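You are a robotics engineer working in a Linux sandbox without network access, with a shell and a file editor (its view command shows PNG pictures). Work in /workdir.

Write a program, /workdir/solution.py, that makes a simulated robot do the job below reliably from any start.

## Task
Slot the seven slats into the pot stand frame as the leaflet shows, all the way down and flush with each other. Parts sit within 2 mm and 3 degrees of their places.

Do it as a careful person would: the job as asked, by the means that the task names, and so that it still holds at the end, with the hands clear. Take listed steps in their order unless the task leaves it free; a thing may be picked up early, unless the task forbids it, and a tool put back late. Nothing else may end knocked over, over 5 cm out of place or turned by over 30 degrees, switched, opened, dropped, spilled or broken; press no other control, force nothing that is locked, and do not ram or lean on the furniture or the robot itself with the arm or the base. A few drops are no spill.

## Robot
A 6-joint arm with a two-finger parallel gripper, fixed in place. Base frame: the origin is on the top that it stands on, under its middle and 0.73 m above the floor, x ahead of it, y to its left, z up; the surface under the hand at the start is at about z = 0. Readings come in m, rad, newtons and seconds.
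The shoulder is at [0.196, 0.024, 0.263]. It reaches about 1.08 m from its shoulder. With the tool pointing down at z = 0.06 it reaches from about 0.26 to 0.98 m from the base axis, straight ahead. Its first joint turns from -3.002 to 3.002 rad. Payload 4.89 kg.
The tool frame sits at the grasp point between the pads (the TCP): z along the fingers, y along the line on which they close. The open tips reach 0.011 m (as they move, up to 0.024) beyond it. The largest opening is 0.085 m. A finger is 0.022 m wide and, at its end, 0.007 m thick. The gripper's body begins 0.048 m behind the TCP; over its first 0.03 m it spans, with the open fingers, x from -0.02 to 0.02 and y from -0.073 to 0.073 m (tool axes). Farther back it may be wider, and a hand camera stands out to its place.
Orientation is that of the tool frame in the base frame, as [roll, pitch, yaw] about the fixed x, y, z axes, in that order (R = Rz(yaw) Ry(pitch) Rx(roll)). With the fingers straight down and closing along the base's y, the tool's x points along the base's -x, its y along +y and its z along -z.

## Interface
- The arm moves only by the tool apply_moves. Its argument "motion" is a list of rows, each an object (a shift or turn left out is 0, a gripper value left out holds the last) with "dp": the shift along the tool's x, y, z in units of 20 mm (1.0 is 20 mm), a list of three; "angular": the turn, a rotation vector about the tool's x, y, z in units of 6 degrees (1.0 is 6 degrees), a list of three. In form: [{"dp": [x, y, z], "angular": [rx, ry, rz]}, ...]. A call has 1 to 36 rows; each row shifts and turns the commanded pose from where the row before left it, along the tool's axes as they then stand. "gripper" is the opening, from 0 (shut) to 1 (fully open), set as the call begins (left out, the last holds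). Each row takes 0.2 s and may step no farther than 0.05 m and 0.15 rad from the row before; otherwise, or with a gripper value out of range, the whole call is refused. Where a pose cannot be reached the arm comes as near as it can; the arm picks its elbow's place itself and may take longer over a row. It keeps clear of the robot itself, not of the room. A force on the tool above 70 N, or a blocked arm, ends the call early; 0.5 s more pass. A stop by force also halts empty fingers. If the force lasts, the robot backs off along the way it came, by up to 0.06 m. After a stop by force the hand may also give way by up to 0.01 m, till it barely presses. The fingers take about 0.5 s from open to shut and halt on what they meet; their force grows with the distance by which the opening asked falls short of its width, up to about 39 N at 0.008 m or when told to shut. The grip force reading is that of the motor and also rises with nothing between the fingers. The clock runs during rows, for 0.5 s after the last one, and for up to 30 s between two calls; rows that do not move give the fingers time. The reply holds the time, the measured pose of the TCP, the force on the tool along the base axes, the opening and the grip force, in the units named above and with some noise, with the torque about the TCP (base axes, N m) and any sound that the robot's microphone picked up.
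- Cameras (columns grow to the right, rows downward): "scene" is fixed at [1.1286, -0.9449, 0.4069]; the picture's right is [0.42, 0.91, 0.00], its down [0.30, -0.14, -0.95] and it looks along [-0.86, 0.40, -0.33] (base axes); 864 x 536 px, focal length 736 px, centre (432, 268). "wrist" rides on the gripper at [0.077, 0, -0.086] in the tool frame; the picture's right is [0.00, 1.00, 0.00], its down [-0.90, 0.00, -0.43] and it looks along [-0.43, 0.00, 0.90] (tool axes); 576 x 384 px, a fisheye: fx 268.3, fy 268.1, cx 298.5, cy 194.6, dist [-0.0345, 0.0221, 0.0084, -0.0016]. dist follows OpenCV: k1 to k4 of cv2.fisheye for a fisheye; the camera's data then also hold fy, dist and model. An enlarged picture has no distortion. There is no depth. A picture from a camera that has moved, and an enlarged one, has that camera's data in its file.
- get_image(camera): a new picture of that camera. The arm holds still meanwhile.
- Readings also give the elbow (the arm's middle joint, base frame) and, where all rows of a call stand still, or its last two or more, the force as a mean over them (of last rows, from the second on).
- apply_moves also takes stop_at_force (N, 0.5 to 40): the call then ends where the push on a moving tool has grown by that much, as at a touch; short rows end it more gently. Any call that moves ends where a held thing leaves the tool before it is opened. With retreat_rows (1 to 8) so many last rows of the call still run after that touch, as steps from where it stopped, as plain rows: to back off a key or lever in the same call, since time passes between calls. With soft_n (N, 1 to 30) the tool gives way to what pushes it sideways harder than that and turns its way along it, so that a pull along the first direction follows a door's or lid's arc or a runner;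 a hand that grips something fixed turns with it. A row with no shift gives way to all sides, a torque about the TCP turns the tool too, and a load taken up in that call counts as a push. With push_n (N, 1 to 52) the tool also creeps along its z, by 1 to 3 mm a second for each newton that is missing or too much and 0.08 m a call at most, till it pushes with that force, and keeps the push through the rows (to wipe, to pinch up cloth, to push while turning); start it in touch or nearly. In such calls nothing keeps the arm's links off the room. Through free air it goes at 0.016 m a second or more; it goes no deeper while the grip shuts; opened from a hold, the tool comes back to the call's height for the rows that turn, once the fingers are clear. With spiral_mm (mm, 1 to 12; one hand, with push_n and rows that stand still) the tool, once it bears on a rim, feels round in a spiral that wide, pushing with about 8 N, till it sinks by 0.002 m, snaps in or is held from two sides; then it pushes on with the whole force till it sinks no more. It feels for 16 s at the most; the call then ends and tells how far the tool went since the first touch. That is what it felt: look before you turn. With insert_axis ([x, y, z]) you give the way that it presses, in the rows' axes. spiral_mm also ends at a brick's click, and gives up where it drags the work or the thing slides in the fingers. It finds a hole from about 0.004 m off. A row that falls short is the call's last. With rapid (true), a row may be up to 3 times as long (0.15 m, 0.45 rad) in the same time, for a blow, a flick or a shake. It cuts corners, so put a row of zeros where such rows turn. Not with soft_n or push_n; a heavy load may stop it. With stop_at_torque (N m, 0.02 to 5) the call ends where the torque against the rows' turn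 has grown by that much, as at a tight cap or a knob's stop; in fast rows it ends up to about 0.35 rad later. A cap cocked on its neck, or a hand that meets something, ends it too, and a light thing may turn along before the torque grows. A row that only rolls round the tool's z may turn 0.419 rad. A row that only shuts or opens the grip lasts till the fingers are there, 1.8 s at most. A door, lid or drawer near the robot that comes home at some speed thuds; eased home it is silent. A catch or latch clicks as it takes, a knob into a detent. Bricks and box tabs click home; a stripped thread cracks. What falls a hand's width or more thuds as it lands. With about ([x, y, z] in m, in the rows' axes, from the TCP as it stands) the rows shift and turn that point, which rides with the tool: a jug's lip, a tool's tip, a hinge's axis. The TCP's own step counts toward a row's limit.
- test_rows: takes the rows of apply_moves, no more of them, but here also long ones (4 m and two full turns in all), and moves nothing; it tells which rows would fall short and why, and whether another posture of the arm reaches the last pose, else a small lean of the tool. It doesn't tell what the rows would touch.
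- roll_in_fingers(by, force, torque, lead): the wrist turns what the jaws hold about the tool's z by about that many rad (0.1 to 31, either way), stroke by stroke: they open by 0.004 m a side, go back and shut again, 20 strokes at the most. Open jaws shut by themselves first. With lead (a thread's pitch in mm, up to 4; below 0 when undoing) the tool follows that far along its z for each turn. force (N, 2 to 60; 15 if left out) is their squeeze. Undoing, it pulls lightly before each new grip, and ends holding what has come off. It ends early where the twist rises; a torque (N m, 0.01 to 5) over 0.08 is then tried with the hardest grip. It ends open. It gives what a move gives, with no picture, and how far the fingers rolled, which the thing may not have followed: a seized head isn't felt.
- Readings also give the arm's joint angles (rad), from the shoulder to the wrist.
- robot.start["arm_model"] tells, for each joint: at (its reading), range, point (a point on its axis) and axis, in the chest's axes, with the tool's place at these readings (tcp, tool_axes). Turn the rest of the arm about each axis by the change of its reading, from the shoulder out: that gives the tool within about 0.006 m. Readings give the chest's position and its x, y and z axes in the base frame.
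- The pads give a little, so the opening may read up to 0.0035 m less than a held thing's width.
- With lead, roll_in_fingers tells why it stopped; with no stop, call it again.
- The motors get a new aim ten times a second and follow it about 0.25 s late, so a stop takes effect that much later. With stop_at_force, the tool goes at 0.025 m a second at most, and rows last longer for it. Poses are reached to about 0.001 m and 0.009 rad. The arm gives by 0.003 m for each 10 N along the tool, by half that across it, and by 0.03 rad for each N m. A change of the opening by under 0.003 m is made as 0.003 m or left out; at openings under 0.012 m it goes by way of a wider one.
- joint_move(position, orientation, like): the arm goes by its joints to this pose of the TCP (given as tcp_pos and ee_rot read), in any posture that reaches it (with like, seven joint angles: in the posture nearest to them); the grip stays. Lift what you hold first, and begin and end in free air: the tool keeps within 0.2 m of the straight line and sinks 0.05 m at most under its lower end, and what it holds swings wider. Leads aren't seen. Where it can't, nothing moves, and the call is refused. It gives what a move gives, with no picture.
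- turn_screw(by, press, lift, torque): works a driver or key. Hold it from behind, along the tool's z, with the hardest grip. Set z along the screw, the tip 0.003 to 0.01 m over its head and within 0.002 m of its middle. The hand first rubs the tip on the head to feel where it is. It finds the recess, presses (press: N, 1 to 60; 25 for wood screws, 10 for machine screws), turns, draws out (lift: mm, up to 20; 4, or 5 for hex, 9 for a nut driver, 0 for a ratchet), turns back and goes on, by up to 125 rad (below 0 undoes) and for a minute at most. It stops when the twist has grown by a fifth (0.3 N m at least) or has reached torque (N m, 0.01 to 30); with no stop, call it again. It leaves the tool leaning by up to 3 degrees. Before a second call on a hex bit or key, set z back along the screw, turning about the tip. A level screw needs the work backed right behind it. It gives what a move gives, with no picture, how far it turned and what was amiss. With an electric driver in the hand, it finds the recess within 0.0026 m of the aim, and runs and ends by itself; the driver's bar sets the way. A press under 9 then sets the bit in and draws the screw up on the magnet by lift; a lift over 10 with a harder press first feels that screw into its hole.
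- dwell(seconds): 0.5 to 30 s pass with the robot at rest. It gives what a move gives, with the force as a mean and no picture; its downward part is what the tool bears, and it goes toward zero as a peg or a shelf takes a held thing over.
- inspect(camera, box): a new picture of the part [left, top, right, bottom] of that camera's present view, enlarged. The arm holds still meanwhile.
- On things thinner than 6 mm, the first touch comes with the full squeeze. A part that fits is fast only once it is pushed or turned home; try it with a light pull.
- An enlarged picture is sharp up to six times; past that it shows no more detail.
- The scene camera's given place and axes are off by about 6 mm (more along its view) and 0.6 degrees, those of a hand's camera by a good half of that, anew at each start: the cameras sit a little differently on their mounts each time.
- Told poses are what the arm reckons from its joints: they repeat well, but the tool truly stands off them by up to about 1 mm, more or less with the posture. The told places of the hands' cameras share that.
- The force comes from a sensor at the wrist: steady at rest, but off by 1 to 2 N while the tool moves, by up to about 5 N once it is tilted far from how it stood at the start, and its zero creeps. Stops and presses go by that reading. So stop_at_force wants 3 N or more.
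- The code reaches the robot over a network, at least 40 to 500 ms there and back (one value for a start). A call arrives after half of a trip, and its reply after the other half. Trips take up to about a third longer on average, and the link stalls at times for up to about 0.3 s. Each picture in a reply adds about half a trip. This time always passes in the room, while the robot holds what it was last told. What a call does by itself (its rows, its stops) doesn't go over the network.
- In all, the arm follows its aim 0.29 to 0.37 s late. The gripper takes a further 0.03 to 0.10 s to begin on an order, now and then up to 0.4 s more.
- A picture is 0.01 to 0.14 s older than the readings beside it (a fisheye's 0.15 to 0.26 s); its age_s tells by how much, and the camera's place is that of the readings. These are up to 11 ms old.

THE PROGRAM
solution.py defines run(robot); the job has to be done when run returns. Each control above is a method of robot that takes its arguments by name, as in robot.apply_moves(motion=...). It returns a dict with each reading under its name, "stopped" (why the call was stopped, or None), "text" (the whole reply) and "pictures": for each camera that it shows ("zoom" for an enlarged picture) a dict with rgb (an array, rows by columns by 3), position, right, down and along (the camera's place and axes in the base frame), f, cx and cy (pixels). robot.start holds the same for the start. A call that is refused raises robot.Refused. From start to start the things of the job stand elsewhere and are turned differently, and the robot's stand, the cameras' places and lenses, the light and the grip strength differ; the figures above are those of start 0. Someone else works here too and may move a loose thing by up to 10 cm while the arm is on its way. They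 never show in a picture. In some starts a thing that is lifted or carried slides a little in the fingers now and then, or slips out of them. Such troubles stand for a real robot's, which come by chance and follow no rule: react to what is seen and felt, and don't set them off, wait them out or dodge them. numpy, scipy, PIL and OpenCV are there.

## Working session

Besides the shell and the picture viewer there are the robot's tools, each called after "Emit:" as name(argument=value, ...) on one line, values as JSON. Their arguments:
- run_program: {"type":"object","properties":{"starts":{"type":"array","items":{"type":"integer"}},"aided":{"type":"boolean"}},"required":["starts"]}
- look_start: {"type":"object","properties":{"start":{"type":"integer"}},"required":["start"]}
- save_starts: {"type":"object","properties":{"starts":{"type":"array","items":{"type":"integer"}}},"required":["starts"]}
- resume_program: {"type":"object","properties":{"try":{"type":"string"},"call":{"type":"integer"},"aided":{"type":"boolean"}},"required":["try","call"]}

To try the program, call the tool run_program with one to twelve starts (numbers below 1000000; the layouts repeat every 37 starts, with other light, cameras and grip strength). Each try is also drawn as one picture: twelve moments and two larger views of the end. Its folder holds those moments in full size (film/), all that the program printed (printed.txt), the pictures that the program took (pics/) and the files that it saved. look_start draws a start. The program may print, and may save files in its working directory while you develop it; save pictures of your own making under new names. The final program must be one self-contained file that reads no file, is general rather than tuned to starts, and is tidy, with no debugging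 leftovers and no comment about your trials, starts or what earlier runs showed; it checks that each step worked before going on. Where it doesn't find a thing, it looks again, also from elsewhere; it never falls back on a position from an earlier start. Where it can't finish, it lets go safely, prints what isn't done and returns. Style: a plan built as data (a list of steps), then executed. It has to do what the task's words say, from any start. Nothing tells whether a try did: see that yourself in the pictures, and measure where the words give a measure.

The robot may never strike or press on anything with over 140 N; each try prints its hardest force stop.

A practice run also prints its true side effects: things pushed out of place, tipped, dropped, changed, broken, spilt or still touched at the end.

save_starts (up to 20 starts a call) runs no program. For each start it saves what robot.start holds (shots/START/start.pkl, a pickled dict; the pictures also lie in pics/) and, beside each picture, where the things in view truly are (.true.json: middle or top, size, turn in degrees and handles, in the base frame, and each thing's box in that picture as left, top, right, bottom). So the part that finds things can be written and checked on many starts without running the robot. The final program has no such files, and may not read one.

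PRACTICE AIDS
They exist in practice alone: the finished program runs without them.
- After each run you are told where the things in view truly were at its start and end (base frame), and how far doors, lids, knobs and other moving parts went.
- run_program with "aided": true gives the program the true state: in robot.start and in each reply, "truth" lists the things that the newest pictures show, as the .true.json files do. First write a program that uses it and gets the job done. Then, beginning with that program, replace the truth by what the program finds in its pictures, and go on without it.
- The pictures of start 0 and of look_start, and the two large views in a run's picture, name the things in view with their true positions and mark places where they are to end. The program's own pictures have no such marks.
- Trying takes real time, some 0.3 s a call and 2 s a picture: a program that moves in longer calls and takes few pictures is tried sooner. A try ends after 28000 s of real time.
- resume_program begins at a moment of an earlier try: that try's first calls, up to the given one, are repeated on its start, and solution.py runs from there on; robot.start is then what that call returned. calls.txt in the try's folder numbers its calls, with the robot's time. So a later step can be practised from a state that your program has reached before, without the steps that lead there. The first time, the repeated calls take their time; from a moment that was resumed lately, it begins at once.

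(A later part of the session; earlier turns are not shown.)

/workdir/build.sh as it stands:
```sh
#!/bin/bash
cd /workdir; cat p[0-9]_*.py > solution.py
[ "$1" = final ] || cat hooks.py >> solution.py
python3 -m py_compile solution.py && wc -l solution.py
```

Emit:
run_program(starts=[102,1055,21,1077,1012,1005,1073,1096,1019,1007,1093,1095], aided=true)

```text
start 102: the program ran to its end; ended at 34 s after 20 calls; force stops 0; side effects: none; picture: runs/038_start102/film.png
truly, at the start (base frame, m): pot stand frame middle [0.223, -0.725, 0.01], turned 50.0 degrees; long pale slat middle [0.359, -0.831, 0.01], turned -121.0 degrees; long red slat middle [0.336, -0.782, 0.01], turned -135.0 degrees; long pale slat middle [0.325, -0.629, 0.01], turned -40.0 degrees; short red slat middle [0.046, -0.602, 0.01], turned -42.0 degrees; short pale slat middle [0.196, -0.553, 0.01], turned -137.0 degrees; short pale slat middle [0.441, -0.576, 0.01], turned -84.0 degrees; short red slat middle [0.398, -0.632, 0.01], turned -46.0 degrees; wiring chart middle [-0.37, -0.455, 0.133], turned 135.0 degrees
truly, at the end (base frame, m): pot stand frame middle [0.223, -0.725, 0.01], turned 50.0 degrees; long pale slat middle [0.359, -0.831, 0.01], turned -121.0 degrees; long red slat middle [0.336, -0.782, 0.01], turned -135.0 degrees; long pale slat middle [0.325, -0.629, 0.01], turned -40.0 degrees; short red slat middle [0.046, -0.602, 0.01], turned -42.0 degrees; short pale slat middle [0.196, -0.553, 0.01], turned -137.0 degrees; short pale slat middle [0.441, -0.576, 0.01], turned -84.0 degrees; short red slat middle [0.398, -0.632, 0.01], turned -46.0 degrees; pot stand leaflet middle [0.041, -0.867, 0.133], turned 135.0 degrees; yellow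 network plug middle [-0.007, -0.422, 0.007], turned -135.0 degrees
All seven slats are in the frame, pressed home and flush.

start 1055: the program ran to its end; ended at 38 s after 20 calls; force stops 0; side effects: none; picture: runs/038_start1055/film.png
truly, at the start (base frame, m): pot stand frame middle [0.225, -0.747, 0.01], turned -35.0 degrees; long pale slat middle [0.405, -0.835, 0.01], turned -127.0 degrees; long red slat middle [0.377, -0.8, 0.01], turned -136.0 degrees; long pale slat middle [0.442, -0.871, 0.01], turned -132.0 degrees; short red slat middle [0.372, -0.541, 0.01], turned 51.0 degrees; short pale slat middle [0.101, -0.601, 0.01], turned -107.0 degrees; short pale slat middle [0.258, -0.509, 0.01], turned 171.0 degrees; short red slat middle [0.489, -0.638, 0.01], turned 24.0 degrees; wiring chart middle [-0.335, -0.491, 0.133], turned 135.0 degrees
truly, at the end (base frame, m): pot stand frame middle [0.225, -0.747, 0.01], turned -35.0 degrees; long pale slat middle [0.405, -0.835, 0.01], turned -127.0 degrees; long red slat middle [0.377, -0.8, 0.01], turned -136.0 degrees; long pale slat middle [0.442, -0.871, 0.01], turned -132.0 degrees; short red slat middle [0.372, -0.541, 0.01], turned 51.0 degrees; short pale slat middle [0.101, -0.601, 0.01], turned -107.0 degrees; short pale slat middle [0.258, -0.509, 0.01], turned 171.0 degrees; short red slat middle [0.489, -0.638, 0.01], turned 24.0 degrees; pot stand leaflet middle [0.078, -0.913, 0.133], turned 135.0 degrees; yellow network plug middle [0.028, -0.458, 0.007], turned -135.0 degrees
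All seven slats are in the frame, pressed home and flush.

start 21: the program ran to its end; ended at 35 s after 23 calls; force stops 0; side effects: none; picture: runs/038_start21/film.png
truly, at the start (base frame, m): pot stand frame middle [0.249, -0.659, 0.01], turned -63.0 degrees; long pale slat middle [0.364, -0.788, 0.01], turned -135.0 degrees; long red slat middle [0.368, -0.731, 0.01], turned -135.0 degrees; long pale slat middle [0.381, -0.842, 0.01], turned 55.0 degrees; short red slat middle [0.353, -0.386, 0.01], turned 120.0 degrees; short pale slat middle [0.133, -0.529, 0.01], turned -132.0 degrees; short pale slat middle [0.1, -0.433, 0.01], turned 9.0 degrees; short red slat middle [0.431, -0.559, 0.01], turned 155.0 degrees; wiring chart middle [-0.335, -0.42, 0.133], turned 135.0 degrees; pot stand leaflet middle [0.094, -0.862, 0.133], turned 134.0 degrees
truly, at the end (base frame, m): pot stand frame middle [0.249, -0.659, 0.01], turned -63.0 degrees; long pale slat middle [0.364, -0.788, 0.01], turned -135.0 degrees; long red slat middle [0.368, -0.731, 0.01], turned -135.0 degrees; long pale slat middle [0.381, -0.842, 0.01], turned 55.0 degrees; short red slat middle [0.353, -0.386, 0.01], turned 120.0 degrees; short pale slat middle [0.133, -0.529, 0.01], turned -132.0 degrees; short pale slat middle [0.1, -0.433, 0.01], turned 9.0 degrees; short red slat middle [0.431, -0.559, 0.01], turned 155.0 degrees; pot stand leaflet middle [0.094, -0.862, 0.133], turned 134.0 degrees; yellow network plug middle [0.028, -0.387, 0.007], turned -135.0 degrees
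All seven slats are in the frame, pressed home and flush.

start 1077: the program ran to its end; ended at 35 s after 23 calls; force stops 0; side effects: none; picture: runs/038_start1077/film.png
truly, at the start (base frame, m): pot stand frame middle [0.312, -0.669, 0.01], turned 136.0 degrees; long pale slat middle [0.402, -0.776, 0.01], turned -151.0 degrees; long red slat middle [0.436, -0.877, 0.01], turned 38.0 degrees; long pale slat middle [0.2, -0.722, 0.01], turned -43.0 degrees; short red slat middle [0.211, -0.361, 0.01], turned 60.0 degrees; short pale slat middle [0.398, -0.525, 0.01], turned -163.0 degrees; short pale slat middle [0.143, -0.548, 0.01], turned 43.0 degrees; short red slat middle [0.539, -0.638, 0.01], turned 128.0 degrees; pot stand leaflet middle [0.062, -0.795, 0.133], turned 140.0 degrees; wiring chart middle [-0.3, -0.455, 0.133], turned 135.0 degrees
truly, at the end (base frame, m): pot stand frame middle [0.312, -0.669, 0.01], turned 136.0 degrees; long pale slat middle [0.402, -0.776, 0.01], turned -151.0 degrees; long red slat middle [0.436, -0.877, 0.01], turned 38.0 degrees; long pale slat middle [0.2, -0.722, 0.01], turned -43.0 degrees; short red slat middle [0.211, -0.361, 0.01], turned 60.0 degrees; short pale slat middle [0.398, -0.525, 0.01], turned -163.0 degrees; short pale slat middle [0.143, -0.548, 0.01], turned 43.0 degrees; short red slat middle [0.539, -0.638, 0.01], turned 128.0 degrees; pot stand leaflet middle [0.062, -0.795, 0.133], turned 140.0 degrees; yellow network plug middle [0.063, -0.423, 0.007], turned -135.0 degrees; blue network plug middle [0.145, -0.326, 0.007], turned -135.0 degrees
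All seven slats are in the frame, pressed home and flush.

start 1012: the program ran to its end; ended at 37 s after 20 calls; force stops 0; side effects: none; picture: runs/038_start1012/film.png
truly, at the start (base frame, m): pot stand frame middle [0.381, -0.733, 0.01], turned 140.0 degrees; long pale slat middle [0.547, -0.851, 0.01], turned 45.0 degrees; long red slat middle [0.48, -0.819, 0.01], turned -130.0 degrees; long pale slat middle [0.552, -0.901, 0.01], turned -142.0 degrees; short red slat middle [0.186, -0.614, 0.01], turned 137.0 degrees; short pale slat middle [0.431, -0.547, 0.01], turned -33.0 degrees; short pale slat middle [0.299, -0.552, 0.01], turned -54.0 degrees; short red slat middle [0.553, -0.67, 0.01], turned -165.0 degrees; wiring chart middle [-0.229, -0.526, 0.133], turned 135.0 degrees
truly, at the end (base frame, m): pot stand frame middle [0.381, -0.733, 0.01], turned 140.0 degrees; long pale slat middle [0.547, -0.851, 0.01], turned 45.0 degrees; long red slat middle [0.48, -0.819, 0.01], turned -130.0 degrees; long pale slat middle [0.552, -0.901, 0.01], turned -142.0 degrees; short red slat middle [0.186, -0.614, 0.01], turned 137.0 degrees; short pale slat middle [0.431, -0.547, 0.01], turned -33.0 degrees; short pale slat middle [0.299, -0.552, 0.01], turned -54.0 degrees; short red slat middle [0.553, -0.67, 0.01], turned -165.0 degrees; pot stand leaflet middle [0.232, -0.933, 0.133], turned 143.0 degrees; yellow network plug middle [0.134, -0.493, 0.007], turned -135.0 degrees; blue network plug middle [0.216, -0.397, 0.007], turned -135.0 degrees
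All seven slats are in the frame, pressed home and flush.

start 1005: the program ran to its end; ended at 32 s after 20 calls; force stops 0; side effects: none; picture: runs/038_start1005/film.png
truly, at the start (base frame, m): pot stand frame middle [0.278, -0.743, 0.01], turned -39.0 degrees; long pale slat middle [0.492, -0.821, 0.01], turned -137.0 degrees; long red slat middle [0.443, -0.821, 0.01], turned 42.0 degrees; long pale slat middle [0.529, -0.832, 0.01], turned -132.0 degrees; short red slat middle [0.132, -0.647, 0.01], turned -103.0 degrees; short pale slat middle [0.431, -0.529, 0.01], turned -176.0 degrees; short pale slat middle [0.174, -0.512, 0.01], turned -134.0 degrees; short red slat middle [0.362, -0.626, 0.01], turned 111.0 degrees; yellow network plug middle [0.063, -0.493, 0.007], turned -135.0 degrees; wiring chart middle [-0.3, -0.526, 0.133], turned 135.0 degrees; white usb plug middle [-0.018, -0.352, 0.007], turned -135.0 degrees; black round plug middle [0.04, -0.351, 0.007], turned -135.0 degrees; blue network plug middle [0.145, -0.397, 0.007], turned -135.0 degrees; pot stand leaflet middle [0.081, -0.899, 0.133], turned 139.0 degrees
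truly, at the end (base frame, m): pot stand frame middle [0.278, -0.743, 0.01], turned -39.0 degrees; long pale slat middle [0.492, -0.821, 0.01], turned -137.0 degrees; long red slat middle [0.443, -0.821, 0.01], turned 42.0 degrees; long pale slat middle [0.529, -0.832, 0.01], turned -132.0 degrees; short red slat middle [0.132, -0.647, 0.01], turned -103.0 degrees; short pale slat middle [0.431, -0.529, 0.01], turned -176.0 degrees; short pale slat middle [0.174, -0.512, 0.01], turned -134.0 degrees; short red slat middle [0.362, -0.626, 0.01], turned 111.0 degrees; pot stand leaflet middle [0.081, -0.899, 0.133], turned 139.0 degrees; yellow network plug middle [0.063, -0.493, 0.007], turned -135.0 degrees; blue network plug middle [0.145, -0.397, 0.007], turned -135.0 degrees
All seven slats are in the frame, pressed home and flush.

start 1073: the program ran to its end; ended at 39 s after 20 calls; force stops 0; side effects: none; picture: runs/038_start1073/film.png
truly, at the start (base frame, m): pot stand frame middle [0.314, -0.728, 0.01], turned 131.0 degrees; long pale slat middle [0.449, -0.855, 0.01], turned -141.0 degrees; long red slat middle [0.463, -0.768, 0.01], turned -141.0 degrees; long pale slat middle [0.5, -0.878, 0.01], turned -136.0 degrees; short red slat middle [0.205, -0.599, 0.01], turned 34.0 degrees; short pale slat middle [0.172, -0.481, 0.01], turned 140.0 degrees; short pale slat middle [0.278, -0.401, 0.01], turned -51.0 degrees; short red slat middle [0.394, -0.578, 0.01], turned 87.0 degrees; wiring chart middle [-0.264, -0.49, 0.133], turned 135.0 degrees; yellow network plug middle [0.099, -0.458, 0.007], turned -135.0 degrees; white usb plug middle [0.017, -0.317, 0.007], turned -135.0 degrees; black round plug middle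 [0.075, -0.316, 0.007], turned -135.0 degrees; blue network plug middle [0.181, -0.362, 0.007], turned -135.0 degrees; pot stand leaflet middle [0.115, -0.842, 0.133], turned 136.0 degrees
truly, at the end (base frame, m): pot stand frame middle [0.314, -0.728, 0.01], turned 131.0 degrees; long pale slat middle [0.449, -0.855, 0.01], turned -141.0 degrees; long red slat middle [0.463, -0.768, 0.01], turned -141.0 degrees; long pale slat middle [0.5, -0.878, 0.01], turned -136.0 degrees; short red slat middle [0.205, -0.599, 0.01], turned 34.0 degrees; short pale slat middle [0.172, -0.481, 0.01], turned 140.0 degrees; short pale slat middle [0.278, -0.401, 0.01], turned -51.0 degrees; short red slat middle [0.394, -0.578, 0.01], turned 87.0 degrees; pot stand leaflet middle [0.115, -0.842, 0.133], turned 136.0 degrees; yellow network plug middle [0.099, -0.458, 0.007], turned -135.0 degrees
All seven slats are in the frame, pressed home and flush.

start 1096: the program ran to its end; ended at 35 s after 22 calls; force stops 0; side effects: none; picture: runs/038_start1096/film.png
truly, at the start (base frame, m): pot stand frame middle [0.32, -0.698, 0.01], turned 140.0 degrees; long pale slat middle [0.492, -0.83, 0.01], turned -132.0 degrees; long red slat middle [0.455, -0.769, 0.01], turned -118.0 degrees; long pale slat middle [0.567, -0.811, 0.01], turned -136.0 degrees; short red slat middle [0.393, -0.484, 0.01], turned -122.0 degrees; short pale slat middle [0.141, -0.616, 0.01], turned 130.0 degrees; short pale slat middle [0.193, -0.575, 0.01], turned -18.0 degrees; short red slat middle [0.495, -0.507, 0.01], turned 77.0 degrees; yellow network plug middle [0.099, -0.458, 0.007], turned -135.0 degrees; wiring chart middle [-0.264, -0.49, 0.133],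 turned 135.0 degrees; pot stand leaflet middle [0.176, -0.854, 0.133], turned 138.0 degrees; white usb plug middle [0.017, -0.317, 0.007], turned -135.0 degrees; black round plug middle [0.075, -0.316, 0.007], turned -135.0 degrees; blue network plug middle [0.181, -0.362, 0.007], turned -135.0 degrees
truly, at the end (base frame, m): pot stand frame middle [0.32, -0.698, 0.01], turned 140.0 degrees; long pale slat middle [0.492, -0.83, 0.01], turned -132.0 degrees; long red slat middle [0.455, -0.769, 0.01], turned -118.0 degrees; long pale slat middle [0.567, -0.811, 0.01], turned -136.0 degrees; short red slat middle [0.393, -0.484, 0.01], turned -122.0 degrees; short pale slat middle [0.141, -0.616, 0.01], turned 130.0 degrees; short pale slat middle [0.193, -0.575, 0.01], turned -18.0 degrees; short red slat middle [0.495, -0.507, 0.01], turned 77.0 degrees; pot stand leaflet middle [0.176, -0.854, 0.133], turned 138.0 degrees; yellow network plug middle [0.099, -0.458, 0.007], turned -135.0 degrees; blue network plug middle [0.181, -0.362, 0.007], turned -135.0 degrees
All seven slats are in the frame, pressed home and flush.

start 1019: the program ran to its end; ended at 37 s after 20 calls; force stops 0; side effects: none; picture: runs/038_start1019/film.png
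truly, at the start (base frame, m): pot stand frame middle [0.206, 0.652, 0.01], turned -179.0 degrees; long pale slat middle [0.224, 0.777, 0.01], turned -6.0 degrees; long red slat middle [0.089, 0.853, 0.01], turned -4.0 degrees; long pale slat middle [0.101, 0.928, 0.01], turned 5.0 degrees; short red slat middle [0.023, 0.448, 0.01], turned 6.0 degrees; short pale slat middle [-0.041, 0.599, 0.01], turned 1.0 degrees; short pale slat middle [0.13, 0.519, 0.01], turned -149.0 degrees; short red slat middle [-0.068, 0.706, 0.01], turned 158.0 degrees; wiring chart middle [0.434, 0.11, 0.133], turned -90.0 degrees; yellow network plug middle [0.154, 0.343, 0.007], turned 0.0 degrees; pot stand leaflet middle [0.438, 0.676, 0.133], turned -91.0 degrees; white usb plug middle [0.112, 0.186, 0.007], turned 0.0 degrees
truly, at the end (base frame, m): pot stand frame middle [0.206, 0.652, 0.01], turned -179.0 degrees; long pale slat middle [0.224, 0.777, 0.01], turned -6.0 degrees; long red slat middle [0.089, 0.853, 0.01], turned -4.0 degrees; long pale slat middle [0.101, 0.928, 0.01], turned 5.0 degrees; short red slat middle [0.023, 0.448, 0.01], turned 6.0 degrees; short pale slat middle [-0.041, 0.599, 0.01], turned 1.0 degrees; short pale slat middle [0.13, 0.519, 0.01], turned -149.0 degrees; short red slat middle [-0.068, 0.706, 0.01], turned 158.0 degrees; pot stand leaflet middle [0.438, 0.676, 0.133], turned -91.0 degrees; yellow network plug middle [0.154, 0.343, 0.007], turned 0.0 degrees; blue network plug middle [0.028, 0.333, 0.007], turned 0.0 degrees
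All seven slats are in the frame, pressed home and flush.

start 1007: the program ran to its end; ended at 36 s after 20 calls; force stops 0; side effects: none; picture: runs/038_start1007/film.png
truly, at the start (base frame, m): pot stand frame middle [0.29, 0.739, 0.01], turned 158.0 degrees; long pale slat middle [0.251, 0.89, 0.01], turned -171.0 degrees; long red slat middle [0.13, 0.864, 0.01], turned -80.0 degrees; long pale slat middle [0.348, 0.94, 0.01], turned -3.0 degrees; short red slat middle [0.355, 0.466, 0.01], turned 131.0 degrees; short pale slat middle [0.374, 0.589, 0.01], turned -11.0 degrees; short pale slat middle [0.134, 0.466, 0.01], turned 118.0 degrees; short red slat middle [0.202, 0.579, 0.01], turned 27.0 degrees; wiring chart middle [0.584, 0.11, 0.133], turned -90.0 degrees; yellow network plug middle [0.304, 0.344, 0.007], turned 0.0 degrees; white usb plug middle [0.262, 0.187, 0.007], turned 0.0 degrees; black round plug middle [0.22, 0.227, 0.007], turned 0.0 degrees; blue network plug middle [0.178, 0.334, 0.007], turned 0.0 degrees
truly, at the end (base frame, m): pot stand frame middle [0.29, 0.739, 0.01], turned 158.0 degrees; long pale slat middle [0.251, 0.89, 0.01], turned -171.0 degrees; long red slat middle [0.13, 0.864, 0.01], turned -80.0 degrees; long pale slat middle [0.348, 0.94, 0.01], turned -3.0 degrees; short red slat middle [0.355, 0.466, 0.01], turned 131.0 degrees; short pale slat middle [0.374, 0.589, 0.01], turned -11.0 degrees; short pale slat middle [0.134, 0.466, 0.01], turned 118.0 degrees; short red slat middle [0.202, 0.579, 0.01], turned 27.0 degrees; pot stand leaflet middle [0.575, 0.683, 0.133], turned -87.0 degrees
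All seven slats are in the frame, pressed home and flush.

start 1093: the program ran to its end; ended at 41 s after 20 calls; force stops 0; side effects: none; picture: runs/038_start1093/film.png
truly, at the start (base frame, m): pot stand frame middle [0.206, 0.652, 0.01], turned -179.0 degrees; long pale slat middle [0.224, 0.777, 0.01], turned -6.0 degrees; long red slat middle [0.089, 0.853, 0.01], turned -4.0 degrees; long pale slat middle [0.101, 0.928, 0.01], turned 5.0 degrees; short red slat middle [0.023, 0.448, 0.01], turned 6.0 degrees; short pale slat middle [-0.041, 0.599, 0.01], turned 1.0 degrees; short pale slat middle [0.13, 0.519, 0.01], turned -149.0 degrees; short red slat middle [-0.068, 0.706, 0.01], turned 158.0 degrees; blue network plug middle [0.028, 0.333, 0.007], turned 0.0 degrees
truly, at the end (base frame, m): pot stand frame middle [0.206, 0.652, 0.01], turned -179.0 degrees; long pale slat middle [0.224, 0.777, 0.01], turned -6.0 degrees; long red slat middle [0.089, 0.853, 0.01], turned -4.0 degrees; long pale slat middle [0.101, 0.928, 0.01], turned 5.0 degrees; short red slat middle [0.023, 0.448, 0.01], turned 6.0 degrees; short pale slat middle [-0.041, 0.599, 0.01], turned 1.0 degrees; short pale slat middle [0.13, 0.519, 0.01], turned -149.0 degrees; short red slat middle [-0.068, 0.706, 0.01], turned 158.0 degrees; pot stand leaflet middle [0.438, 0.676, 0.133], turned -91.0 degrees; yellow network plug middle [0.154, 0.343, 0.007], turned 0.0 degrees; blue network plug middle [0.028, 0.333, 0.007], turned 0.0 degrees
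All seven slats are in the frame, pressed home and flush.

start 1095: the program ran to its end; ended at 36 s after 20 calls; force stops 0; side effects: none; picture: runs/038_start1095/film.png
truly, at the start (base frame, m): pot stand frame middle [0.223, -0.735, 0.01], turned -50.0 degrees; long pale slat middle [0.47, -0.677, 0.01], turned -40.0 degrees; long red slat middle [0.309, -0.829, 0.01], turned 49.0 degrees; long pale slat middle [0.405, -0.886, 0.01], turned -146.0 degrees; short red slat middle [0.285, -0.444, 0.01], turned -103.0 degrees; short pale slat middle [0.428, -0.746, 0.01], turned 147.0 degrees; short pale slat middle [0.129, -0.578, 0.01], turned -123.0 degrees; short red slat middle [0.329, -0.574, 0.01], turned 144.0 degrees; blue network plug middle [0.11, -0.362, 0.007], turned -135.0 degrees; yellow network plug middle [0.028, -0.458, 0.007], turned -135.0 degrees; black round plug middle [0.005, -0.316, 0.007], turned -135.0 degrees
truly, at the end (base frame, m): pot stand frame middle [0.223, -0.735, 0.01], turned -50.0 degrees; long pale slat middle [0.47, -0.677, 0.01], turned -40.0 degrees; long red slat middle [0.309, -0.829, 0.01], turned 49.0 degrees; long pale slat middle [0.405, -0.886, 0.01], turned -146.0 degrees; short red slat middle [0.285, -0.444, 0.01], turned -103.0 degrees; short pale slat middle [0.428, -0.746, 0.01], turned 147.0 degrees; short pale slat middle [0.129, -0.578, 0.01], turned -123.0 degrees; short red slat middle [0.329, -0.574, 0.01], turned 144.0 degrees; pot stand leaflet middle [0.083, -0.892, 0.133], turned 138.0 degrees; yellow network plug middle [0.028, -0.458, 0.007], turned -135.0 degrees
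All seven slats are in the frame, pressed home and flush.
```

```bash
cd /workdir && n=$(ls runs | tail -1 | cut -c1-3); for d in runs/${n}_*; do echo "$d short:$(grep -c 'fall short' $d/log.txt) $(grep -m1 climb $d/log.txt | cut -c1-70) $(grep -m1 'fit spot' $d/log.txt | cut -c20-50) $(grep -c NOT-THERE $d/log.txt)"; done
```

```text
runs/038_start1005 short:0   #2 0.9 climb z=339.8 lean=0 err [-0.  -0.1  0.2 -0.   0.  -0. ] F [0 frame brown sup 1.00 [1. 1. 1.  0
runs/038_start1007 short:0   #2 1.5 climb z=340.3 lean=0 err [-0.2  0.2 -0.3  0.   0.   0. ] F [0 frame brown sup 1.00 [1. 1. 1.  0
runs/038_start1012 short:0   #2 2.0 climb z=339.9 lean=0 err [-0.4  0.   0.1 -0.   0.  -0. ] F [0 frame brown sup 1.00 [1. 1. 1.  0
runs/038_start1019 short:0   #2 2.2 climb z=339.8 lean=0 err [ 0.    0.    0.2   0.   -0.11  0.   frame brown sup 1.00 [1. 1. 1.  0
runs/038_start102 short:0   #2 0.9 climb z=430.8 lean=0 err [ 0.  0. -0.  0. -0.  0.] F [0.0, -0 frame brown sup 1.00 [1. 1. 1.  0
runs/038_start1055 short:0   #2 1.2 climb z=431.6 lean=0 err [-0.  -0.  -0.1 -0.   0.  -0. ] F [0 frame brown sup 1.00 [1. 1. 1.  0
runs/038_start1073 short:0   #2 1.4 climb z=347.0 lean=0 err [-0.2 -0.  -0.1  0.   0.   0. ] F [0 frame brown sup 1.00 [1. 1. 1.  0
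runs/038_start1077 short:3   #5 2.8 climb z=340.0 lean=0 err [ 0.03  0.22 -0.    0.   -0.    0.   frame brown sup 1.00 [1. 1. 1.  0
runs/038_start1093 short:0   #2 1.6 climb z=339.8 lean=0 err [ 0.2  0.2  0.2 -0.  -0.  -0. ] F [0 frame brown sup 1.00 [1. 1. 1.  0
runs/038_start1095 short:0   #2 1.2 climb z=340.4 lean=0 err [ 0.2  0.3 -0.4 -0.  -0.  -0. ] F [0 frame brown sup 1.00 [1. 1. 1.  0
runs/038_start1096 short:2   #4 2.4 climb z=339.5 lean=0 err [0.4  0.07 0.5  0.   0.   0.  ] F [0 frame brown sup 1.00 [1. 1. 1.  0
runs/038_start21 short:3   #5 2.5 climb z=340.5 lean=0 err [-0.9  -0.64 -0.5  -0.    0.06 -0.   frame brown sup 1.00 [1. 1. 1.  0
```

```bash
cd /workdir && ./build.sh && cp p[1-4]_*.py bak/
```

```text
1482 solution.py
```

Emit:
run_program(starts=[112,113,114,115,116,117,118,119,120,121,122,123])

```text
start 112: the program ran to its end; ended at 481 s after 200 calls; force stops 0; side effects: none; picture: runs/039_start112/film.png
truly, at the start (base frame, m): pot stand frame middle [0.246, -0.618, 0.01], turned -126.0 degrees; long pale slat middle [0.34, -0.745, 0.01], turned -150.0 degrees; long red slat middle [0.481, -0.639, 0.01], turned -171.0 degrees; long pale slat middle [0.475, -0.767, 0.01], turned -134.0 degrees; short red slat middle [0.28, -0.343, 0.01], turned 143.0 degrees; short pale slat middle [0.534, -0.501, 0.01], turned 110.0 degrees; short pale slat middle [0.185, -0.436, 0.01], turned -143.0 degrees; short red slat middle [0.162, -0.521, 0.01], turned -138.0 degrees; pot stand leaflet middle [0.111, -0.795, 0.133], turned 135.0 degrees
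truly, at the end (base frame, m): pot stand frame middle [0.246, -0.619, 0.01], turned -125.0 degrees; long pale slat middle [0.217, -0.598, 0.018], turned -125.0 degrees; long red slat middle [0.246, -0.62, 0.018], turned 55.0 degrees; long pale slat middle [0.276, -0.64, 0.018], turned -125.0 degrees; short red slat middle [0.278, -0.575, 0.018], turned 145.0 degrees; short pale slat middle [0.236, -0.634, 0.018], turned 145.0 degrees; short pale slat middle [0.257, -0.605, 0.018], turned -35.0 degrees; short red slat middle [0.215, -0.663, 0.018], turned -35.0 degrees; pot stand leaflet middle [0.111, -0.795, 0.133], turned 135.0 degrees; yellow network plug middle [0.063, -0.352, 0.007], turned -135.0 degrees; blue network plug middle [0.145, -0.256, 0.007], turned -135.0 degrees
slot in the long red slat: the slat is no longer where it was
All seven slats are in the frame, pressed home and flush.

start 113: the program ran to its end; ended at 415 s after 197 calls; force stops 0; side effects: none; picture: runs/039_start113/film.png
truly, at the start (base frame, m): pot stand frame middle [0.3, -0.673, 0.01], turned -39.0 degrees; long pale slat middle [0.449, -0.842, 0.01], turned 48.0 degrees; long red slat middle [0.429, -0.731, 0.01], turned -136.0 degrees; long pale slat middle [0.611, -0.722, 0.01], turned -120.0 degrees; short red slat middle [0.243, -0.462, 0.01], turned 43.0 degrees; short pale slat middle [0.413, -0.549, 0.01], turned 61.0 degrees; short pale slat middle [0.245, -0.373, 0.01], turned -142.0 degrees; short red slat middle [0.269, -0.494, 0.01], turned 33.0 degrees; pot stand leaflet middle [0.093, -0.773, 0.133], turned 134.0 degrees; yellow network plug middle [0.063, -0.423, 0.007], turned -135.0 degrees; blue network plug middle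 [0.145, -0.326, 0.007], turned -135.0 degrees; black round plug middle [0.04, -0.281, 0.007], turned -135.0 degrees; white usb plug middle [-0.018, -0.282, 0.007], turned -135.0 degrees
truly, at the end (base frame, m): pot stand frame middle [0.301, -0.674, 0.01], turned -39.0 degrees; long pale slat middle [0.278, -0.703, 0.018], turned 141.0 degrees; long red slat middle [0.301, -0.674, 0.018], turned -39.0 degrees; long pale slat middle [0.323, -0.647, 0.018], turned -39.0 degrees; short red slat middle [0.342, -0.709, 0.018], turned 51.0 degrees; short pale slat middle [0.315, -0.686, 0.018], turned 51.0 degrees; short pale slat middle [0.287, -0.663, 0.018], turned -129.0 degrees; short red slat middle [0.259, -0.64, 0.018], turned 51.0 degrees; pot stand leaflet middle [0.093, -0.773, 0.133], turned 134.0 degrees; yellow network plug middle [0.063, -0.423, 0.007], turned -135.0 degrees; blue network plug middle [0.145, -0.326, 0.007], turned -135.0 degrees
truly, parts that move: safe three key slides from 0 (shut) to 2 (open) mm: -0 at the start, -0 to -0 on the way, -0 at the end; safe two key slides from 0 (shut) to 2 (open) mm: -0 at the start, -0 to -0 on the way, -0 at the end; safe one key slides from 0 (shut) to 2 (open) mm: -0 at the start, -0 to -0 on the way, -0 at the end; safe six key slides from 0 (shut) to 2 (open) mm: -0 at the start, -0 to -0 on the way, -0 at the end; safe five key slides from 0 (shut) to 2 (open) mm: -0 at the start, -0 to -0 on the way, -0 at the end; safe four key slides from 0 (shut) to 2 (open) mm: -0 at the start, -0 to -0 on the way, -0 at the end; safe nine key slides from 0 (shut) to 2 (open) mm: -0 at the start, -0 to -0 on the way, -0 at the end; guest safe door turns from 0 (shut) to 92 (open) degrees: 0 at the start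, 0 to 0 on the way, 0 at the end
slot in the first short pale slat: the slat is no longer where it was
All seven slats are in the frame, pressed home and flush.

start 114: the program ran to its end; ended at 452 s after 198 calls; force stops 0; side effects: none; picture: runs/039_start114/film.png
truly, at the start (base frame, m): pot stand frame middle [0.197, -0.713, 0.01], turned 133.0 degrees; long pale slat middle [0.504, -0.7, 0.01], turned 177.0 degrees; long red slat middle [0.395, -0.85, 0.01], turned -133.0 degrees; long pale slat middle [0.408, -0.528, 0.01], turned 153.0 degrees; short red slat middle [0.106, -0.517, 0.01], turned 61.0 degrees; short pale slat middle [0.158, -0.556, 0.01], turned -120.0 degrees; short pale slat middle [0.27, -0.561, 0.01], turned -117.0 degrees; short red slat middle [0.345, -0.618, 0.01], turned -112.0 degrees; yellow network plug middle [-0.007, -0.422, 0.007], turned -135.0 degrees; blue network plug middle [0.075, -0.326, 0.007], turned -135.0 degrees; black round plug middle [-0.031, -0.281, 0.007], turned -135.0 degrees; white usb plug middle [-0.089, -0.282, 0.007], turned -135.0 degrees; pot stand leaflet middle [0.047, -0.855, 0.133], turned 136.0 degrees
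truly, at the end (base frame, m): pot stand frame middle [0.198, -0.714, 0.01], turned 133.0 degrees; long pale slat middle [0.224, -0.689, 0.018], turned 133.0 degrees; long red slat middle [0.198, -0.714, 0.018], turned -47.0 degrees; long pale slat middle [0.171, -0.738, 0.018], turned 133.0 degrees; short red slat middle [0.234, -0.753, 0.018], turned 43.0 degrees; short pale slat middle [0.186, -0.7, 0.018], turned -137.0 degrees; short pale slat middle [0.21, -0.727, 0.018], turned -137.0 degrees; short red slat middle [0.161, -0.674, 0.018], turned -138.0 degrees; pot stand leaflet middle [0.047, -0.855, 0.133], turned 136.0 degrees; yellow network plug middle [-0.007, -0.422, 0.007], turned -135.0 degrees
truly, parts that move: alarm switch slides from 0 (shut) to 16 (open) mm: 0 at the start, 0 to 0 on the way, 0 at the end; safe three key slides from 0 (shut) to 2 (open) mm: -0 at the start, -0 to -0 on the way, -0 at the end; safe two key slides from 0 (shut) to 2 (open) mm: -0 at the start, -0 to -0 on the way, -0 at the end
slot in the first long pale slat: the slat is no longer where it was
All seven slats are in the frame, pressed home and flush.

start 115: the program ran to its end; ended at 373 s after 181 calls; force stops 0; side effects: none; picture: runs/039_start115/film.png
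truly, at the start (base frame, m): pot stand frame middle [0.312, -0.669, 0.01], turned 136.0 degrees; long pale slat middle [0.402, -0.776, 0.01], turned -151.0 degrees; long red slat middle [0.436, -0.877, 0.01], turned 38.0 degrees; long pale slat middle [0.2, -0.722, 0.01], turned -43.0 degrees; short red slat middle [0.211, -0.361, 0.01], turned 60.0 degrees; short pale slat middle [0.398, -0.525, 0.01], turned -163.0 degrees; short pale slat middle [0.143, -0.548, 0.01], turned 43.0 degrees; short red slat middle [0.539, -0.638, 0.01], turned 128.0 degrees; blue network plug middle [0.145, -0.326, 0.007], turned -135.0 degrees
truly, at the end (base frame, m): pot stand frame middle [0.313, -0.669, 0.01], turned 137.0 degrees; long pale slat middle [0.337, -0.643, 0.018], turned -43.0 degrees; long red slat middle [0.313, -0.669, 0.018], turned 137.0 degrees; long pale slat middle [0.288, -0.695, 0.018], turned -43.0 degrees; short red slat middle [0.352, -0.706, 0.018], turned 47.0 degrees; short pale slat middle [0.326, -0.681, 0.018], turned 46.0 degrees; short pale slat middle [0.299, -0.657, 0.018], turned 46.0 degrees; short red slat middle [0.273, -0.632, 0.018], turned 46.0 degrees; pot stand leaflet middle [0.063, -0.795, 0.133], turned 140.0 degrees; yellow network plug middle [0.063, -0.422, 0.007], turned -135.0 degrees; blue network plug middle [0.145, -0.326, 0.007], turned -135.0 degrees
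All seven slats are in the frame, pressed home and flush.

start 116: the program ran to its end; ended at 370 s after 180 calls; force stops 0; side effects: none; picture: runs/039_start116/film.png
truly, at the start (base frame, m): pot stand frame middle [0.283, -0.724, 0.01], turned 145.0 degrees; long pale slat middle [0.576, -0.779, 0.01], turned 150.0 degrees; long red slat middle [0.401, -0.82, 0.01], turned -135.0 degrees; long pale slat middle [0.484, -0.877, 0.01], turned -151.0 degrees; short red slat middle [0.18, -0.619, 0.01], turned 43.0 degrees; short pale slat middle [0.422, -0.574, 0.01], turned 53.0 degrees; short pale slat middle [0.334, -0.513, 0.01], turned 151.0 degrees; short red slat middle [0.503, -0.687, 0.01], turned -137.0 degrees; white usb plug middle [0.017, -0.388, 0.007], turned -135.0 degrees; yellow network plug middle [0.099, -0.529, 0.007], turned -135.0 degrees; black round plug middle [0.075, -0.387, 0.007], turned -135.0 degrees; blue network plug middle [0.181, -0.432, 0.007], turned -135.0 degrees; wiring chart middle [-0.264, -0.561, 0.133], turned 135.0 degrees
truly, at the end (base frame, m): pot stand frame middle [0.283, -0.724, 0.01], turned 145.0 degrees; long pale slat middle [0.304, -0.695, 0.018], turned 145.0 degrees; long red slat middle [0.283, -0.724, 0.018], turned -35.0 degrees; long pale slat middle [0.262, -0.754, 0.018], turned -35.0 degrees; short red slat middle [0.327, -0.755, 0.018], turned 55.0 degrees; short pale slat middle [0.298, -0.734, 0.018], turned 55.0 degrees; short pale slat middle [0.268, -0.714, 0.018], turned 55.0 degrees; short red slat middle [0.239, -0.693, 0.018], turned -125.0 degrees; pot stand leaflet middle [0.187, -0.965, 0.133], turned 125.0 degrees; yellow network plug middle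 [0.099, -0.529, 0.007], turned -135.0 degrees; blue network plug middle [0.181, -0.432, 0.007], turned -135.0 degrees
All seven slats are in the frame, pressed home and flush.

start 117: the program ran to its end; ended at 528 s after 253 calls; force stops 0; side effects: none; picture: runs/039_start117/film.png
truly, at the start (base frame, m): pot stand frame middle [0.278, -0.743, 0.01], turned -39.0 degrees; long pale slat middle [0.492, -0.821, 0.01], turned -137.0 degrees; long red slat middle [0.443, -0.821, 0.01], turned 42.0 degrees; long pale slat middle [0.529, -0.832, 0.01], turned -132.0 degrees; short red slat middle [0.132, -0.647, 0.01], turned -103.0 degrees; short pale slat middle [0.431, -0.529, 0.01], turned -176.0 degrees; short pale slat middle [0.174, -0.512, 0.01], turned -134.0 degrees; short red slat middle [0.362, -0.626, 0.01], turned 111.0 degrees; wiring chart middle [-0.3, -0.526, 0.133], turned 135.0 degrees; pot stand leaflet middle [0.081, -0.899, 0.133], turned 139.0 degrees
truly, at the end (base frame, m): pot stand frame middle [0.278, -0.744, 0.01], turned -38.0 degrees; long pale slat middle [0.3, -0.716, 0.018], turned -38.0 degrees; long red slat middle [0.278, -0.744, 0.018], turned 142.0 degrees; long pale slat middle [0.256, -0.772, 0.018], turned -38.0 degrees; short red slat middle [0.235, -0.71, 0.018], turned -128.0 degrees; short pale slat middle [0.292, -0.755, 0.018], turned 52.0 degrees; short pale slat middle [0.264, -0.733, 0.018], turned -128.0 degrees; short red slat middle [0.32, -0.777, 0.018], turned 52.0 degrees; pot stand leaflet middle [0.081, -0.899, 0.133], turned 139.0 degrees; yellow network plug middle [0.063, -0.493, 0.007], turned -135.0 degrees; blue network plug middle [0.145, -0.397, 0.007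], turned -135.0 degrees
truly, parts that move: safe three key slides from 0 (shut) to 2 (open) mm: -0 at the start, -0 to -0 on the way, -0 at the end; alarm switch slides from 0 (shut) to 16 (open) mm: 0 at the start, 0 to 0 on the way, 0 at the end; safe two key slides from 0 (shut) to 2 (open) mm: -0 at the start, -0 to -0 on the way, -0 at the end
slot in the first long pale slat: the slat slipped out of the fingers
All seven slats are in the frame, pressed home and flush.

start 118: the simulator could not run this start; take another

start 119: the program ran to its end; ended at 395 s after 188 calls; force stops 0; side effects: none; picture: runs/039_start119/film.png
truly, at the start (base frame, m): pot stand frame middle [0.29, 0.739, 0.01], turned 158.0 degrees; long pale slat middle [0.252, 0.89, 0.01], turned -171.0 degrees; long red slat middle [0.131, 0.864, 0.01], turned -80.0 degrees; long pale slat middle [0.349, 0.939, 0.01], turned -3.0 degrees; short red slat middle [0.355, 0.466, 0.01], turned 131.0 degrees; short pale slat middle [0.374, 0.589, 0.01], turned -11.0 degrees; short pale slat middle [0.134, 0.466, 0.01], turned 118.0 degrees; short red slat middle [0.202, 0.578, 0.01], turned 27.0 degrees; blue network plug middle [0.178, 0.333, 0.007], turned 0.0 degrees; black round plug middle [0.22, 0.227, 0.007], turned 0.0 degrees; yellow network plug middle [0.304, 0.343, 0.007], turned 0.0 degrees
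truly, at the end (base frame, m): pot stand frame middle [0.29, 0.738, 0.01], turned 158.0 degrees; long pale slat middle [0.276, 0.705, 0.018], turned -22.0 degrees; long red slat middle [0.29, 0.738, 0.018], turned -22.0 degrees; long pale slat middle [0.304, 0.772, 0.018], turned 158.0 degrees; short red slat middle [0.24, 0.759, 0.018], turned 68.0 degrees; short pale slat middle [0.306, 0.732, 0.018], turned 68.0 degrees; short pale slat middle [0.273, 0.745, 0.018], turned 68.0 degrees; short red slat middle [0.34, 0.718, 0.018], turned 68.0 degrees; pot stand leaflet middle [0.575, 0.682, 0.133], turned -87.0 degrees
truly, parts that move: safe three key slides from 0 (shut) to 2 (open) mm: -0 at the start, -0 to -0 on the way, -0 at the end
All seven slats are in the frame, pressed home and flush.

start 120: the program ran to its end; ended at 429 s after 181 calls; force stops 0; side effects: none; picture: runs/039_start120/film.png
truly, at the start (base frame, m): pot stand frame middle [0.365, -0.68, 0.01], turned 50.0 degrees; long pale slat middle [0.606, -0.652, 0.01], turned 113.0 degrees; long red slat middle [0.47, -0.794, 0.01], turned -103.0 degrees; long pale slat middle [0.526, -0.863, 0.01], turned -138.0 degrees; short red slat middle [0.525, -0.513, 0.01], turned 165.0 degrees; short pale slat middle [0.219, -0.601, 0.01], turned -116.0 degrees; short pale slat middle [0.275, -0.447, 0.01], turned 31.0 degrees; short red slat middle [0.409, -0.515, 0.01], turned 143.0 degrees; blue network plug middle [0.216, -0.326, 0.007], turned -135.0 degrees
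truly, at the end (base frame, m): pot stand frame middle [0.365, -0.682, 0.01], turned 50.0 degrees; long pale slat middle [0.338, -0.659, 0.018], turned 51.0 degrees; long red slat middle [0.365, -0.682, 0.018], turned -129.0 degrees; long pale slat middle [0.393, -0.705, 0.018], turned -129.0 degrees; short red slat middle [0.331, -0.724, 0.018], turned 141.0 degrees; short pale slat middle [0.354, -0.696, 0.018], turned -39.0 degrees; short pale slat middle [0.377, -0.668, 0.018], turned 141.0 degrees; short red slat middle [0.4, -0.641, 0.018], turned 141.0 degrees; pot stand leaflet middle [0.143, -0.792, 0.133], turned 134.0 degrees; yellow network plug middle [0.134, -0.422, 0.007], turned -135.0 degrees; blue network plug middle [0.216, -0.326, 0.007], turned -135.0 degrees
All seven slats are in the frame, pressed home and flush.

start 121: the program ran to its end; ended at 381 s after 183 calls; force stops 0; side effects: none; picture: runs/039_start121/film.png
truly, at the start (base frame, m): pot stand frame middle [0.266, -0.653, 0.01], turned -40.0 degrees; long pale slat middle [0.36, -0.787, 0.01], turned -132.0 degrees; long red slat middle [0.324, -0.771, 0.01], turned -137.0 degrees; long pale slat middle [0.351, -0.871, 0.01], turned 37.0 degrees; short red slat middle [0.026, -0.62, 0.01], turned -45.0 degrees; short pale slat middle [0.079, -0.576, 0.01], turned 135.0 degrees; short pale slat middle [0.165, -0.452, 0.01], turned -72.0 degrees; short red slat middle [0.382, -0.504, 0.01], turned 137.0 degrees
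truly, at the end (base frame, m): pot stand frame middle [0.266, -0.653, 0.01], turned -40.0 degrees; long pale slat middle [0.243, -0.681, 0.018], turned -40.0 degrees; long red slat middle [0.266, -0.653, 0.018], turned -40.0 degrees; long pale slat middle [0.289, -0.626, 0.018], turned 140.0 degrees; short red slat middle [0.225, -0.619, 0.018], turned -130.0 degrees; short pale slat middle [0.252, -0.642, 0.018], turned 50.0 degrees; short pale slat middle [0.28, -0.665, 0.018], turned -130.0 degrees; short red slat middle [0.308, -0.688, 0.018], turned 50.0 degrees; pot stand leaflet middle [0.042, -0.865, 0.133], turned 138.0 degrees; yellow network plug middle [-0.008, -0.422, 0.007], turned -135.0 degrees; blue network plug middle [0.075, -0.326, 0.007], turned -135.0 degrees
All seven slats are in the frame, pressed home and flush.

start 122: the program ran to its end; ended at 416 s after 182 calls; force stops 0; side effects: none; picture: runs/039_start122/film.png
truly, at the start (base frame, m): pot stand frame middle [0.227, -0.627, 0.01], turned 138.0 degrees; long pale slat middle [0.408, -0.768, 0.01], turned -140.0 degrees; long red slat middle [0.339, -0.723, 0.01], turned -151.0 degrees; long pale slat middle [0.411, -0.836, 0.01], turned -130.0 degrees; short red slat middle [0.302, -0.461, 0.01], turned 83.0 degrees; short pale slat middle [0.137, -0.423, 0.01], turned 66.0 degrees; short pale slat middle [0.423, -0.526, 0.01], turned -153.0 degrees; short red slat middle [0.506, -0.627, 0.01], turned 115.0 degrees; yellow network plug middle [0.028, -0.387, 0.007], turned -135.0 degrees; pot stand leaflet middle [0.12, -0.848, 0.133], turned 139.0 degrees; blue network plug middle [0.11, -0.291, 0.007], turned -135.0 degrees
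truly, at the end (base frame, m): pot stand frame middle [0.227, -0.627, 0.01], turned 138.0 degrees; long pale slat middle [0.203, -0.654, 0.018], turned -42.0 degrees; long red slat middle [0.227, -0.627, 0.018], turned -42.0 degrees; long pale slat middle [0.251, -0.6, 0.018], turned -42.0 degrees; short red slat middle [0.187, -0.591, 0.018], turned 48.0 degrees; short pale slat middle [0.214, -0.615, 0.018], turned 49.0 degrees; short pale slat middle [0.241, -0.639, 0.018], turned 48.0 degrees; short red slat middle [0.267, -0.663, 0.018], turned 48.0 degrees; pot stand leaflet middle [0.12, -0.848, 0.133], turned 139.0 degrees; yellow network plug middle [0.028, -0.387, 0.007], turned -135.0 degrees; blue network plug middle [0.11, -0.291, 0.007], turned -135.0 degrees
All seven slats are in the frame, pressed home and flush.

start 123: the program ran to its end; ended at 907 s after 384 calls; force stops 0; side effects: none; picture: runs/039_start123/film.png
truly, at the start (base frame, m): pot stand frame middle [0.351, -0.65, 0.01], turned 122.0 degrees; long pale slat middle [0.408, -0.407, 0.01], turned 159.0 degrees; long red slat middle [0.536, -0.594, 0.01], turned 164.0 degrees; long pale slat middle [0.46, -0.763, 0.01], turned -138.0 degrees; short red slat middle [0.213, -0.453, 0.01], turned 15.0 degrees; short pale slat middle [0.381, -0.494, 0.01], turned 142.0 degrees; short pale slat middle [0.136, -0.587, 0.01], turned 104.0 degrees; short red slat middle [0.265, -0.521, 0.01], turned 28.0 degrees; blue network plug middle [0.181, -0.291, 0.007], turned -135.0 degrees; yellow network plug middle [0.099, -0.387, 0.007], turned -135.0 degrees; black round plug middle [0.075, -0.245, 0.007], turned -135.0 degrees; white usb plug middle [0.017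, -0.246, 0.007], turned -135.0 degrees
truly, at the end (base frame, m): pot stand frame middle [0.351, -0.651, 0.01], turned 122.0 degrees; long pale slat middle [0.32, -0.67, 0.018], turned 122.0 degrees; long red slat middle [0.351, -0.651, 0.018], turned 122.0 degrees; long pale slat middle [0.381, -0.632, 0.018], turned -58.0 degrees; short red slat middle [0.322, -0.605, 0.018], turned -148.0 degrees; short pale slat middle [0.36, -0.666, 0.018], turned 32.0 degrees; short pale slat middle [0.341, -0.636, 0.018], turned 32.0 degrees; short red slat middle [0.379, -0.697, 0.018], turned 32.0 degrees; pot stand leaflet middle [0.146, -0.83, 0.133], turned 135.0 degrees; yellow network plug middle [0.099, -0.387, 0.007], turned -135.0 degrees
slot in the long red slat: the slat is no longer where it was
slot in the long red slat: the slat could not be set upright
slot in the second short pale slat: the slat slipped out of the fingers
All seven slats are in the frame, pressed home and flush.
```

```bash
cd /workdir && grep -n ">>\|= -> look_closely\|= turn_over\|= drag\|= -> pick\|= -> find_cl\|= -> grasp_p\|NOT-THERE" runs/039_start123/log.txt | grep -v " press " | cut -c1-170 | head -64; cat runs/039_start118/printed.txt 2>/dev/null | head; ls runs/039_start118 2>/dev/null
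```

```text
43:= -> look_closely [ 536.07 -594.28   10.      0.      0.    164.71]
45:= -> grasp_points [  0. -36.  36. -71.  71.]
50:>> slot in the long red slat: the slat is no longer where it was
104:= -> look_closely [ 554.87 -676.45   10.   -180.      0.    161.66]
106:= -> grasp_points [  0. -36.  36. -71.  71.]
114:= -> pick True
119:= -> find_clearing [ 442.52 -487.86   10.      0.      0.    -36.89]
121:  #54 124.1 lower z=32.8 lean=0 err [  0.36  -1.26 -13.5   -0.09  -0.11  -0.08] F [0.1, 0.5, 0.8] M [-0.07, 0.02, 0.01] w 12.0 NOT-THERE 
153:= -> look_closely [ 441.58 -488.99   10.    180.      0.    143.37]
154:= turn_over Seat(size='long', colour='red', offset=0) [ 441.58 -488.99   10.    180.      0.    143.37] 
160:  #68 156.9 lower z=162.3 lean=45 err [-100.81   -0.34 -100.49   -0.08   -0.03   -0.29] F [-0.2, -3.4, 2.3] M [0.3, -0.06, 0.1] w 12.0 NOT-THERE 
165:  #73 173.7 lower z=25.8 lean=45 err [ 4.2   0.82 -4.23  0.27 -0.02 -0.07] F [-1.4, -1.5, 1.7] M [0.18, -0.24, -0.28] w 20.0 NOT-THERE 
200:= -> look_closely [ 441.46 -487.75    6.     90.      0.    143.45]
201:= turn_over Seat(size='long', colour='red', offset=0) [ 441.46 -487.75    6.     90.      0.    143.45] 
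207:  #89 212.7 lower z=162.2 lean=45 err [-101.23   -1.37 -100.1    -0.04   -0.09   -0.13] F [-1.2, 2.6, 0.6] M [-0.23, -0.2, -0.28] w 20.0 NOT-THERE 
212:  #94 228.9 lower z=33.1 lean=45 err [ 9.18  0.4  -9.4  -0.11  0.09 -0.1 ] F [-2.0, -0.6, 1.1] M [0.13, -0.25, -0.25] w 12.0 NOT-THERE 
247:= -> look_closely [ 441.69 -487.74   10.   -180.      0.    143.65]
248:= turn_over Seat(size='long', colour='red', offset=0) [ 441.69 -487.74   10.   -180.      0.    143.65] 
254:  #110 266.1 lower z=163.1 lean=45 err [-101.57    0.63 -100.86   -0.16    0.02   -0.25] F [0.1, -3.6, 2.7] M [0.36, -0.06, 0.11] w 12.0 NOT-THERE 
259:  #115 282.6 lower z=28.7 lean=45 err [ 6.91  0.68 -5.63  0.42 -0.02 -0.4 ] F [-2.1, -1.0, 0.9] M [0.16, -0.25, -0.25] w 20.0 NOT-THERE 
294:= -> look_closely [ 438.99 -485.83    6.     90.      0.    144.53]
295:= turn_over Seat(size='long', colour='red', offset=0) [ 438.99 -485.83    6.     90.      0.    144.53] 
301:  #131 320.3 lower z=162.1 lean=45 err [-100.39   -1.13 -100.8    -0.     -0.09   -0.49] F [-0.8, 2.4, 1.7] M [-0.21, -0.12, -0.24] w 20.0 NOT-THERE 
306:  #136 336.5 lower z=32.5 lean=45 err [ 9.04  0.77 -8.69  0.42  0.09 -0.1 ] F [-2.3, -0.6, 1.7] M [0.09, -0.31, -0.25] w 12.0 NOT-THERE 
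341:= -> look_closely [ 433.75 -482.54   10.    180.      0.    145.17]
342:= turn_over Seat(size='long', colour='red', offset=0) [ 433.75 -482.54   10.    180.      0.    145.17] 
348:  #152 375.1 lower z=161.7 lean=45 err [-100.6    -0.51  -99.85   -0.22   -0.38   -0.31] F [0.2, -4.3, 2.7] M [0.5, -0.02, 0.11] w 12.0 NOT-THERE 
353:  #157 391.9 lower z=25.7 lean=45 err [ 4.18  0.03 -4.11  0.5  -0.02 -0.3 ] F [-2.3, -1.8, 1.2] M [0.22, -0.31, -0.32] w 20.0 NOT-THERE 
388:= -> look_closely [ 432.93 -482.41    6.     90.      0.    145.73]
389:= turn_over Seat(size='long', colour='red', offset=0) [ 432.93 -482.41    6.     90.      0.    145.73] 
395:  #173 431.5 lower z=161.6 lean=45 err [ -99.9    -1.88 -100.58   -0.36   -0.32   -0.33] F [-0.8, 2.6, 2.0] M [-0.27, -0.07, -0.28] w 20.0 NOT-THERE 
400:  #178 447.4 lower z=34.4 lean=45 err [11.36  1.04 -9.06  0.38 -0.08 -0.34] F [-1.8, -1.2, 1.8] M [0.12, -0.3, -0.22] w 12.0 NOT-THERE 
406:>> slot in the long red slat: the slat could not be set upright
449:= -> look_closely [ 431.94 -481.41   10.      0.      0.    146.26]
451:= -> grasp_points [  0. -36.  36. -71.  71.]
459:= -> pick True
471:  #214 524.9 insert z=44.7 lean=0 err [-2.03  0.7  -4.08 -0.17 -0.14 -0.38] F [-1.1, 1.4, 1.3] M [-0.08, -0.12, 0.01] w 12.0 NOT-THERE 
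497:= -> look_closely [ 407.74 -407.3    10.      0.      0.    159.25]
499:= -> grasp_points [  0. -36.  36. -71.  71.]
507:= -> pick True
542:= -> look_closely [ 460.48 -763.18   10.      0.      0.     42.04]
544:= -> grasp_points [  0. -36.  36. -71.  71.]
552:= -> pick True
587:= -> look_closely [ 136.04 -588.29   10.      0.      0.    103.95]
589:= -> grasp_points [  0. -18.  18. -53.  53.]
597:= -> pick True
633:= -> look_closely [ 380.64 -495.43   10.      0.      0.    142.94]
635:= -> grasp_points [  0. -18.  18. -53.  53.]
643:>> slot in the second short pale slat: the slat slipped out of the fingers
695:= -> look_closely [ 379.89 -499.93   10.      0.      0.    148.33]
697:= -> grasp_points [  0. -18.  18. -53.  53.]
705:= -> pick True
740:= -> look_closely [ 213.73 -453.61   10.      0.      0.     15.68]
742:= -> grasp_points [  0. -18.  18. -53.  53.]
750:= -> pick True
786:= -> look_closely [ 264.66 -521.86   10.      0.      0.     28.15]
788:= -> grasp_points [  0. -18.  18. -53.  53.]
796:= -> pick True
820:>> All seven slats are in the frame, pressed home and flush.
```

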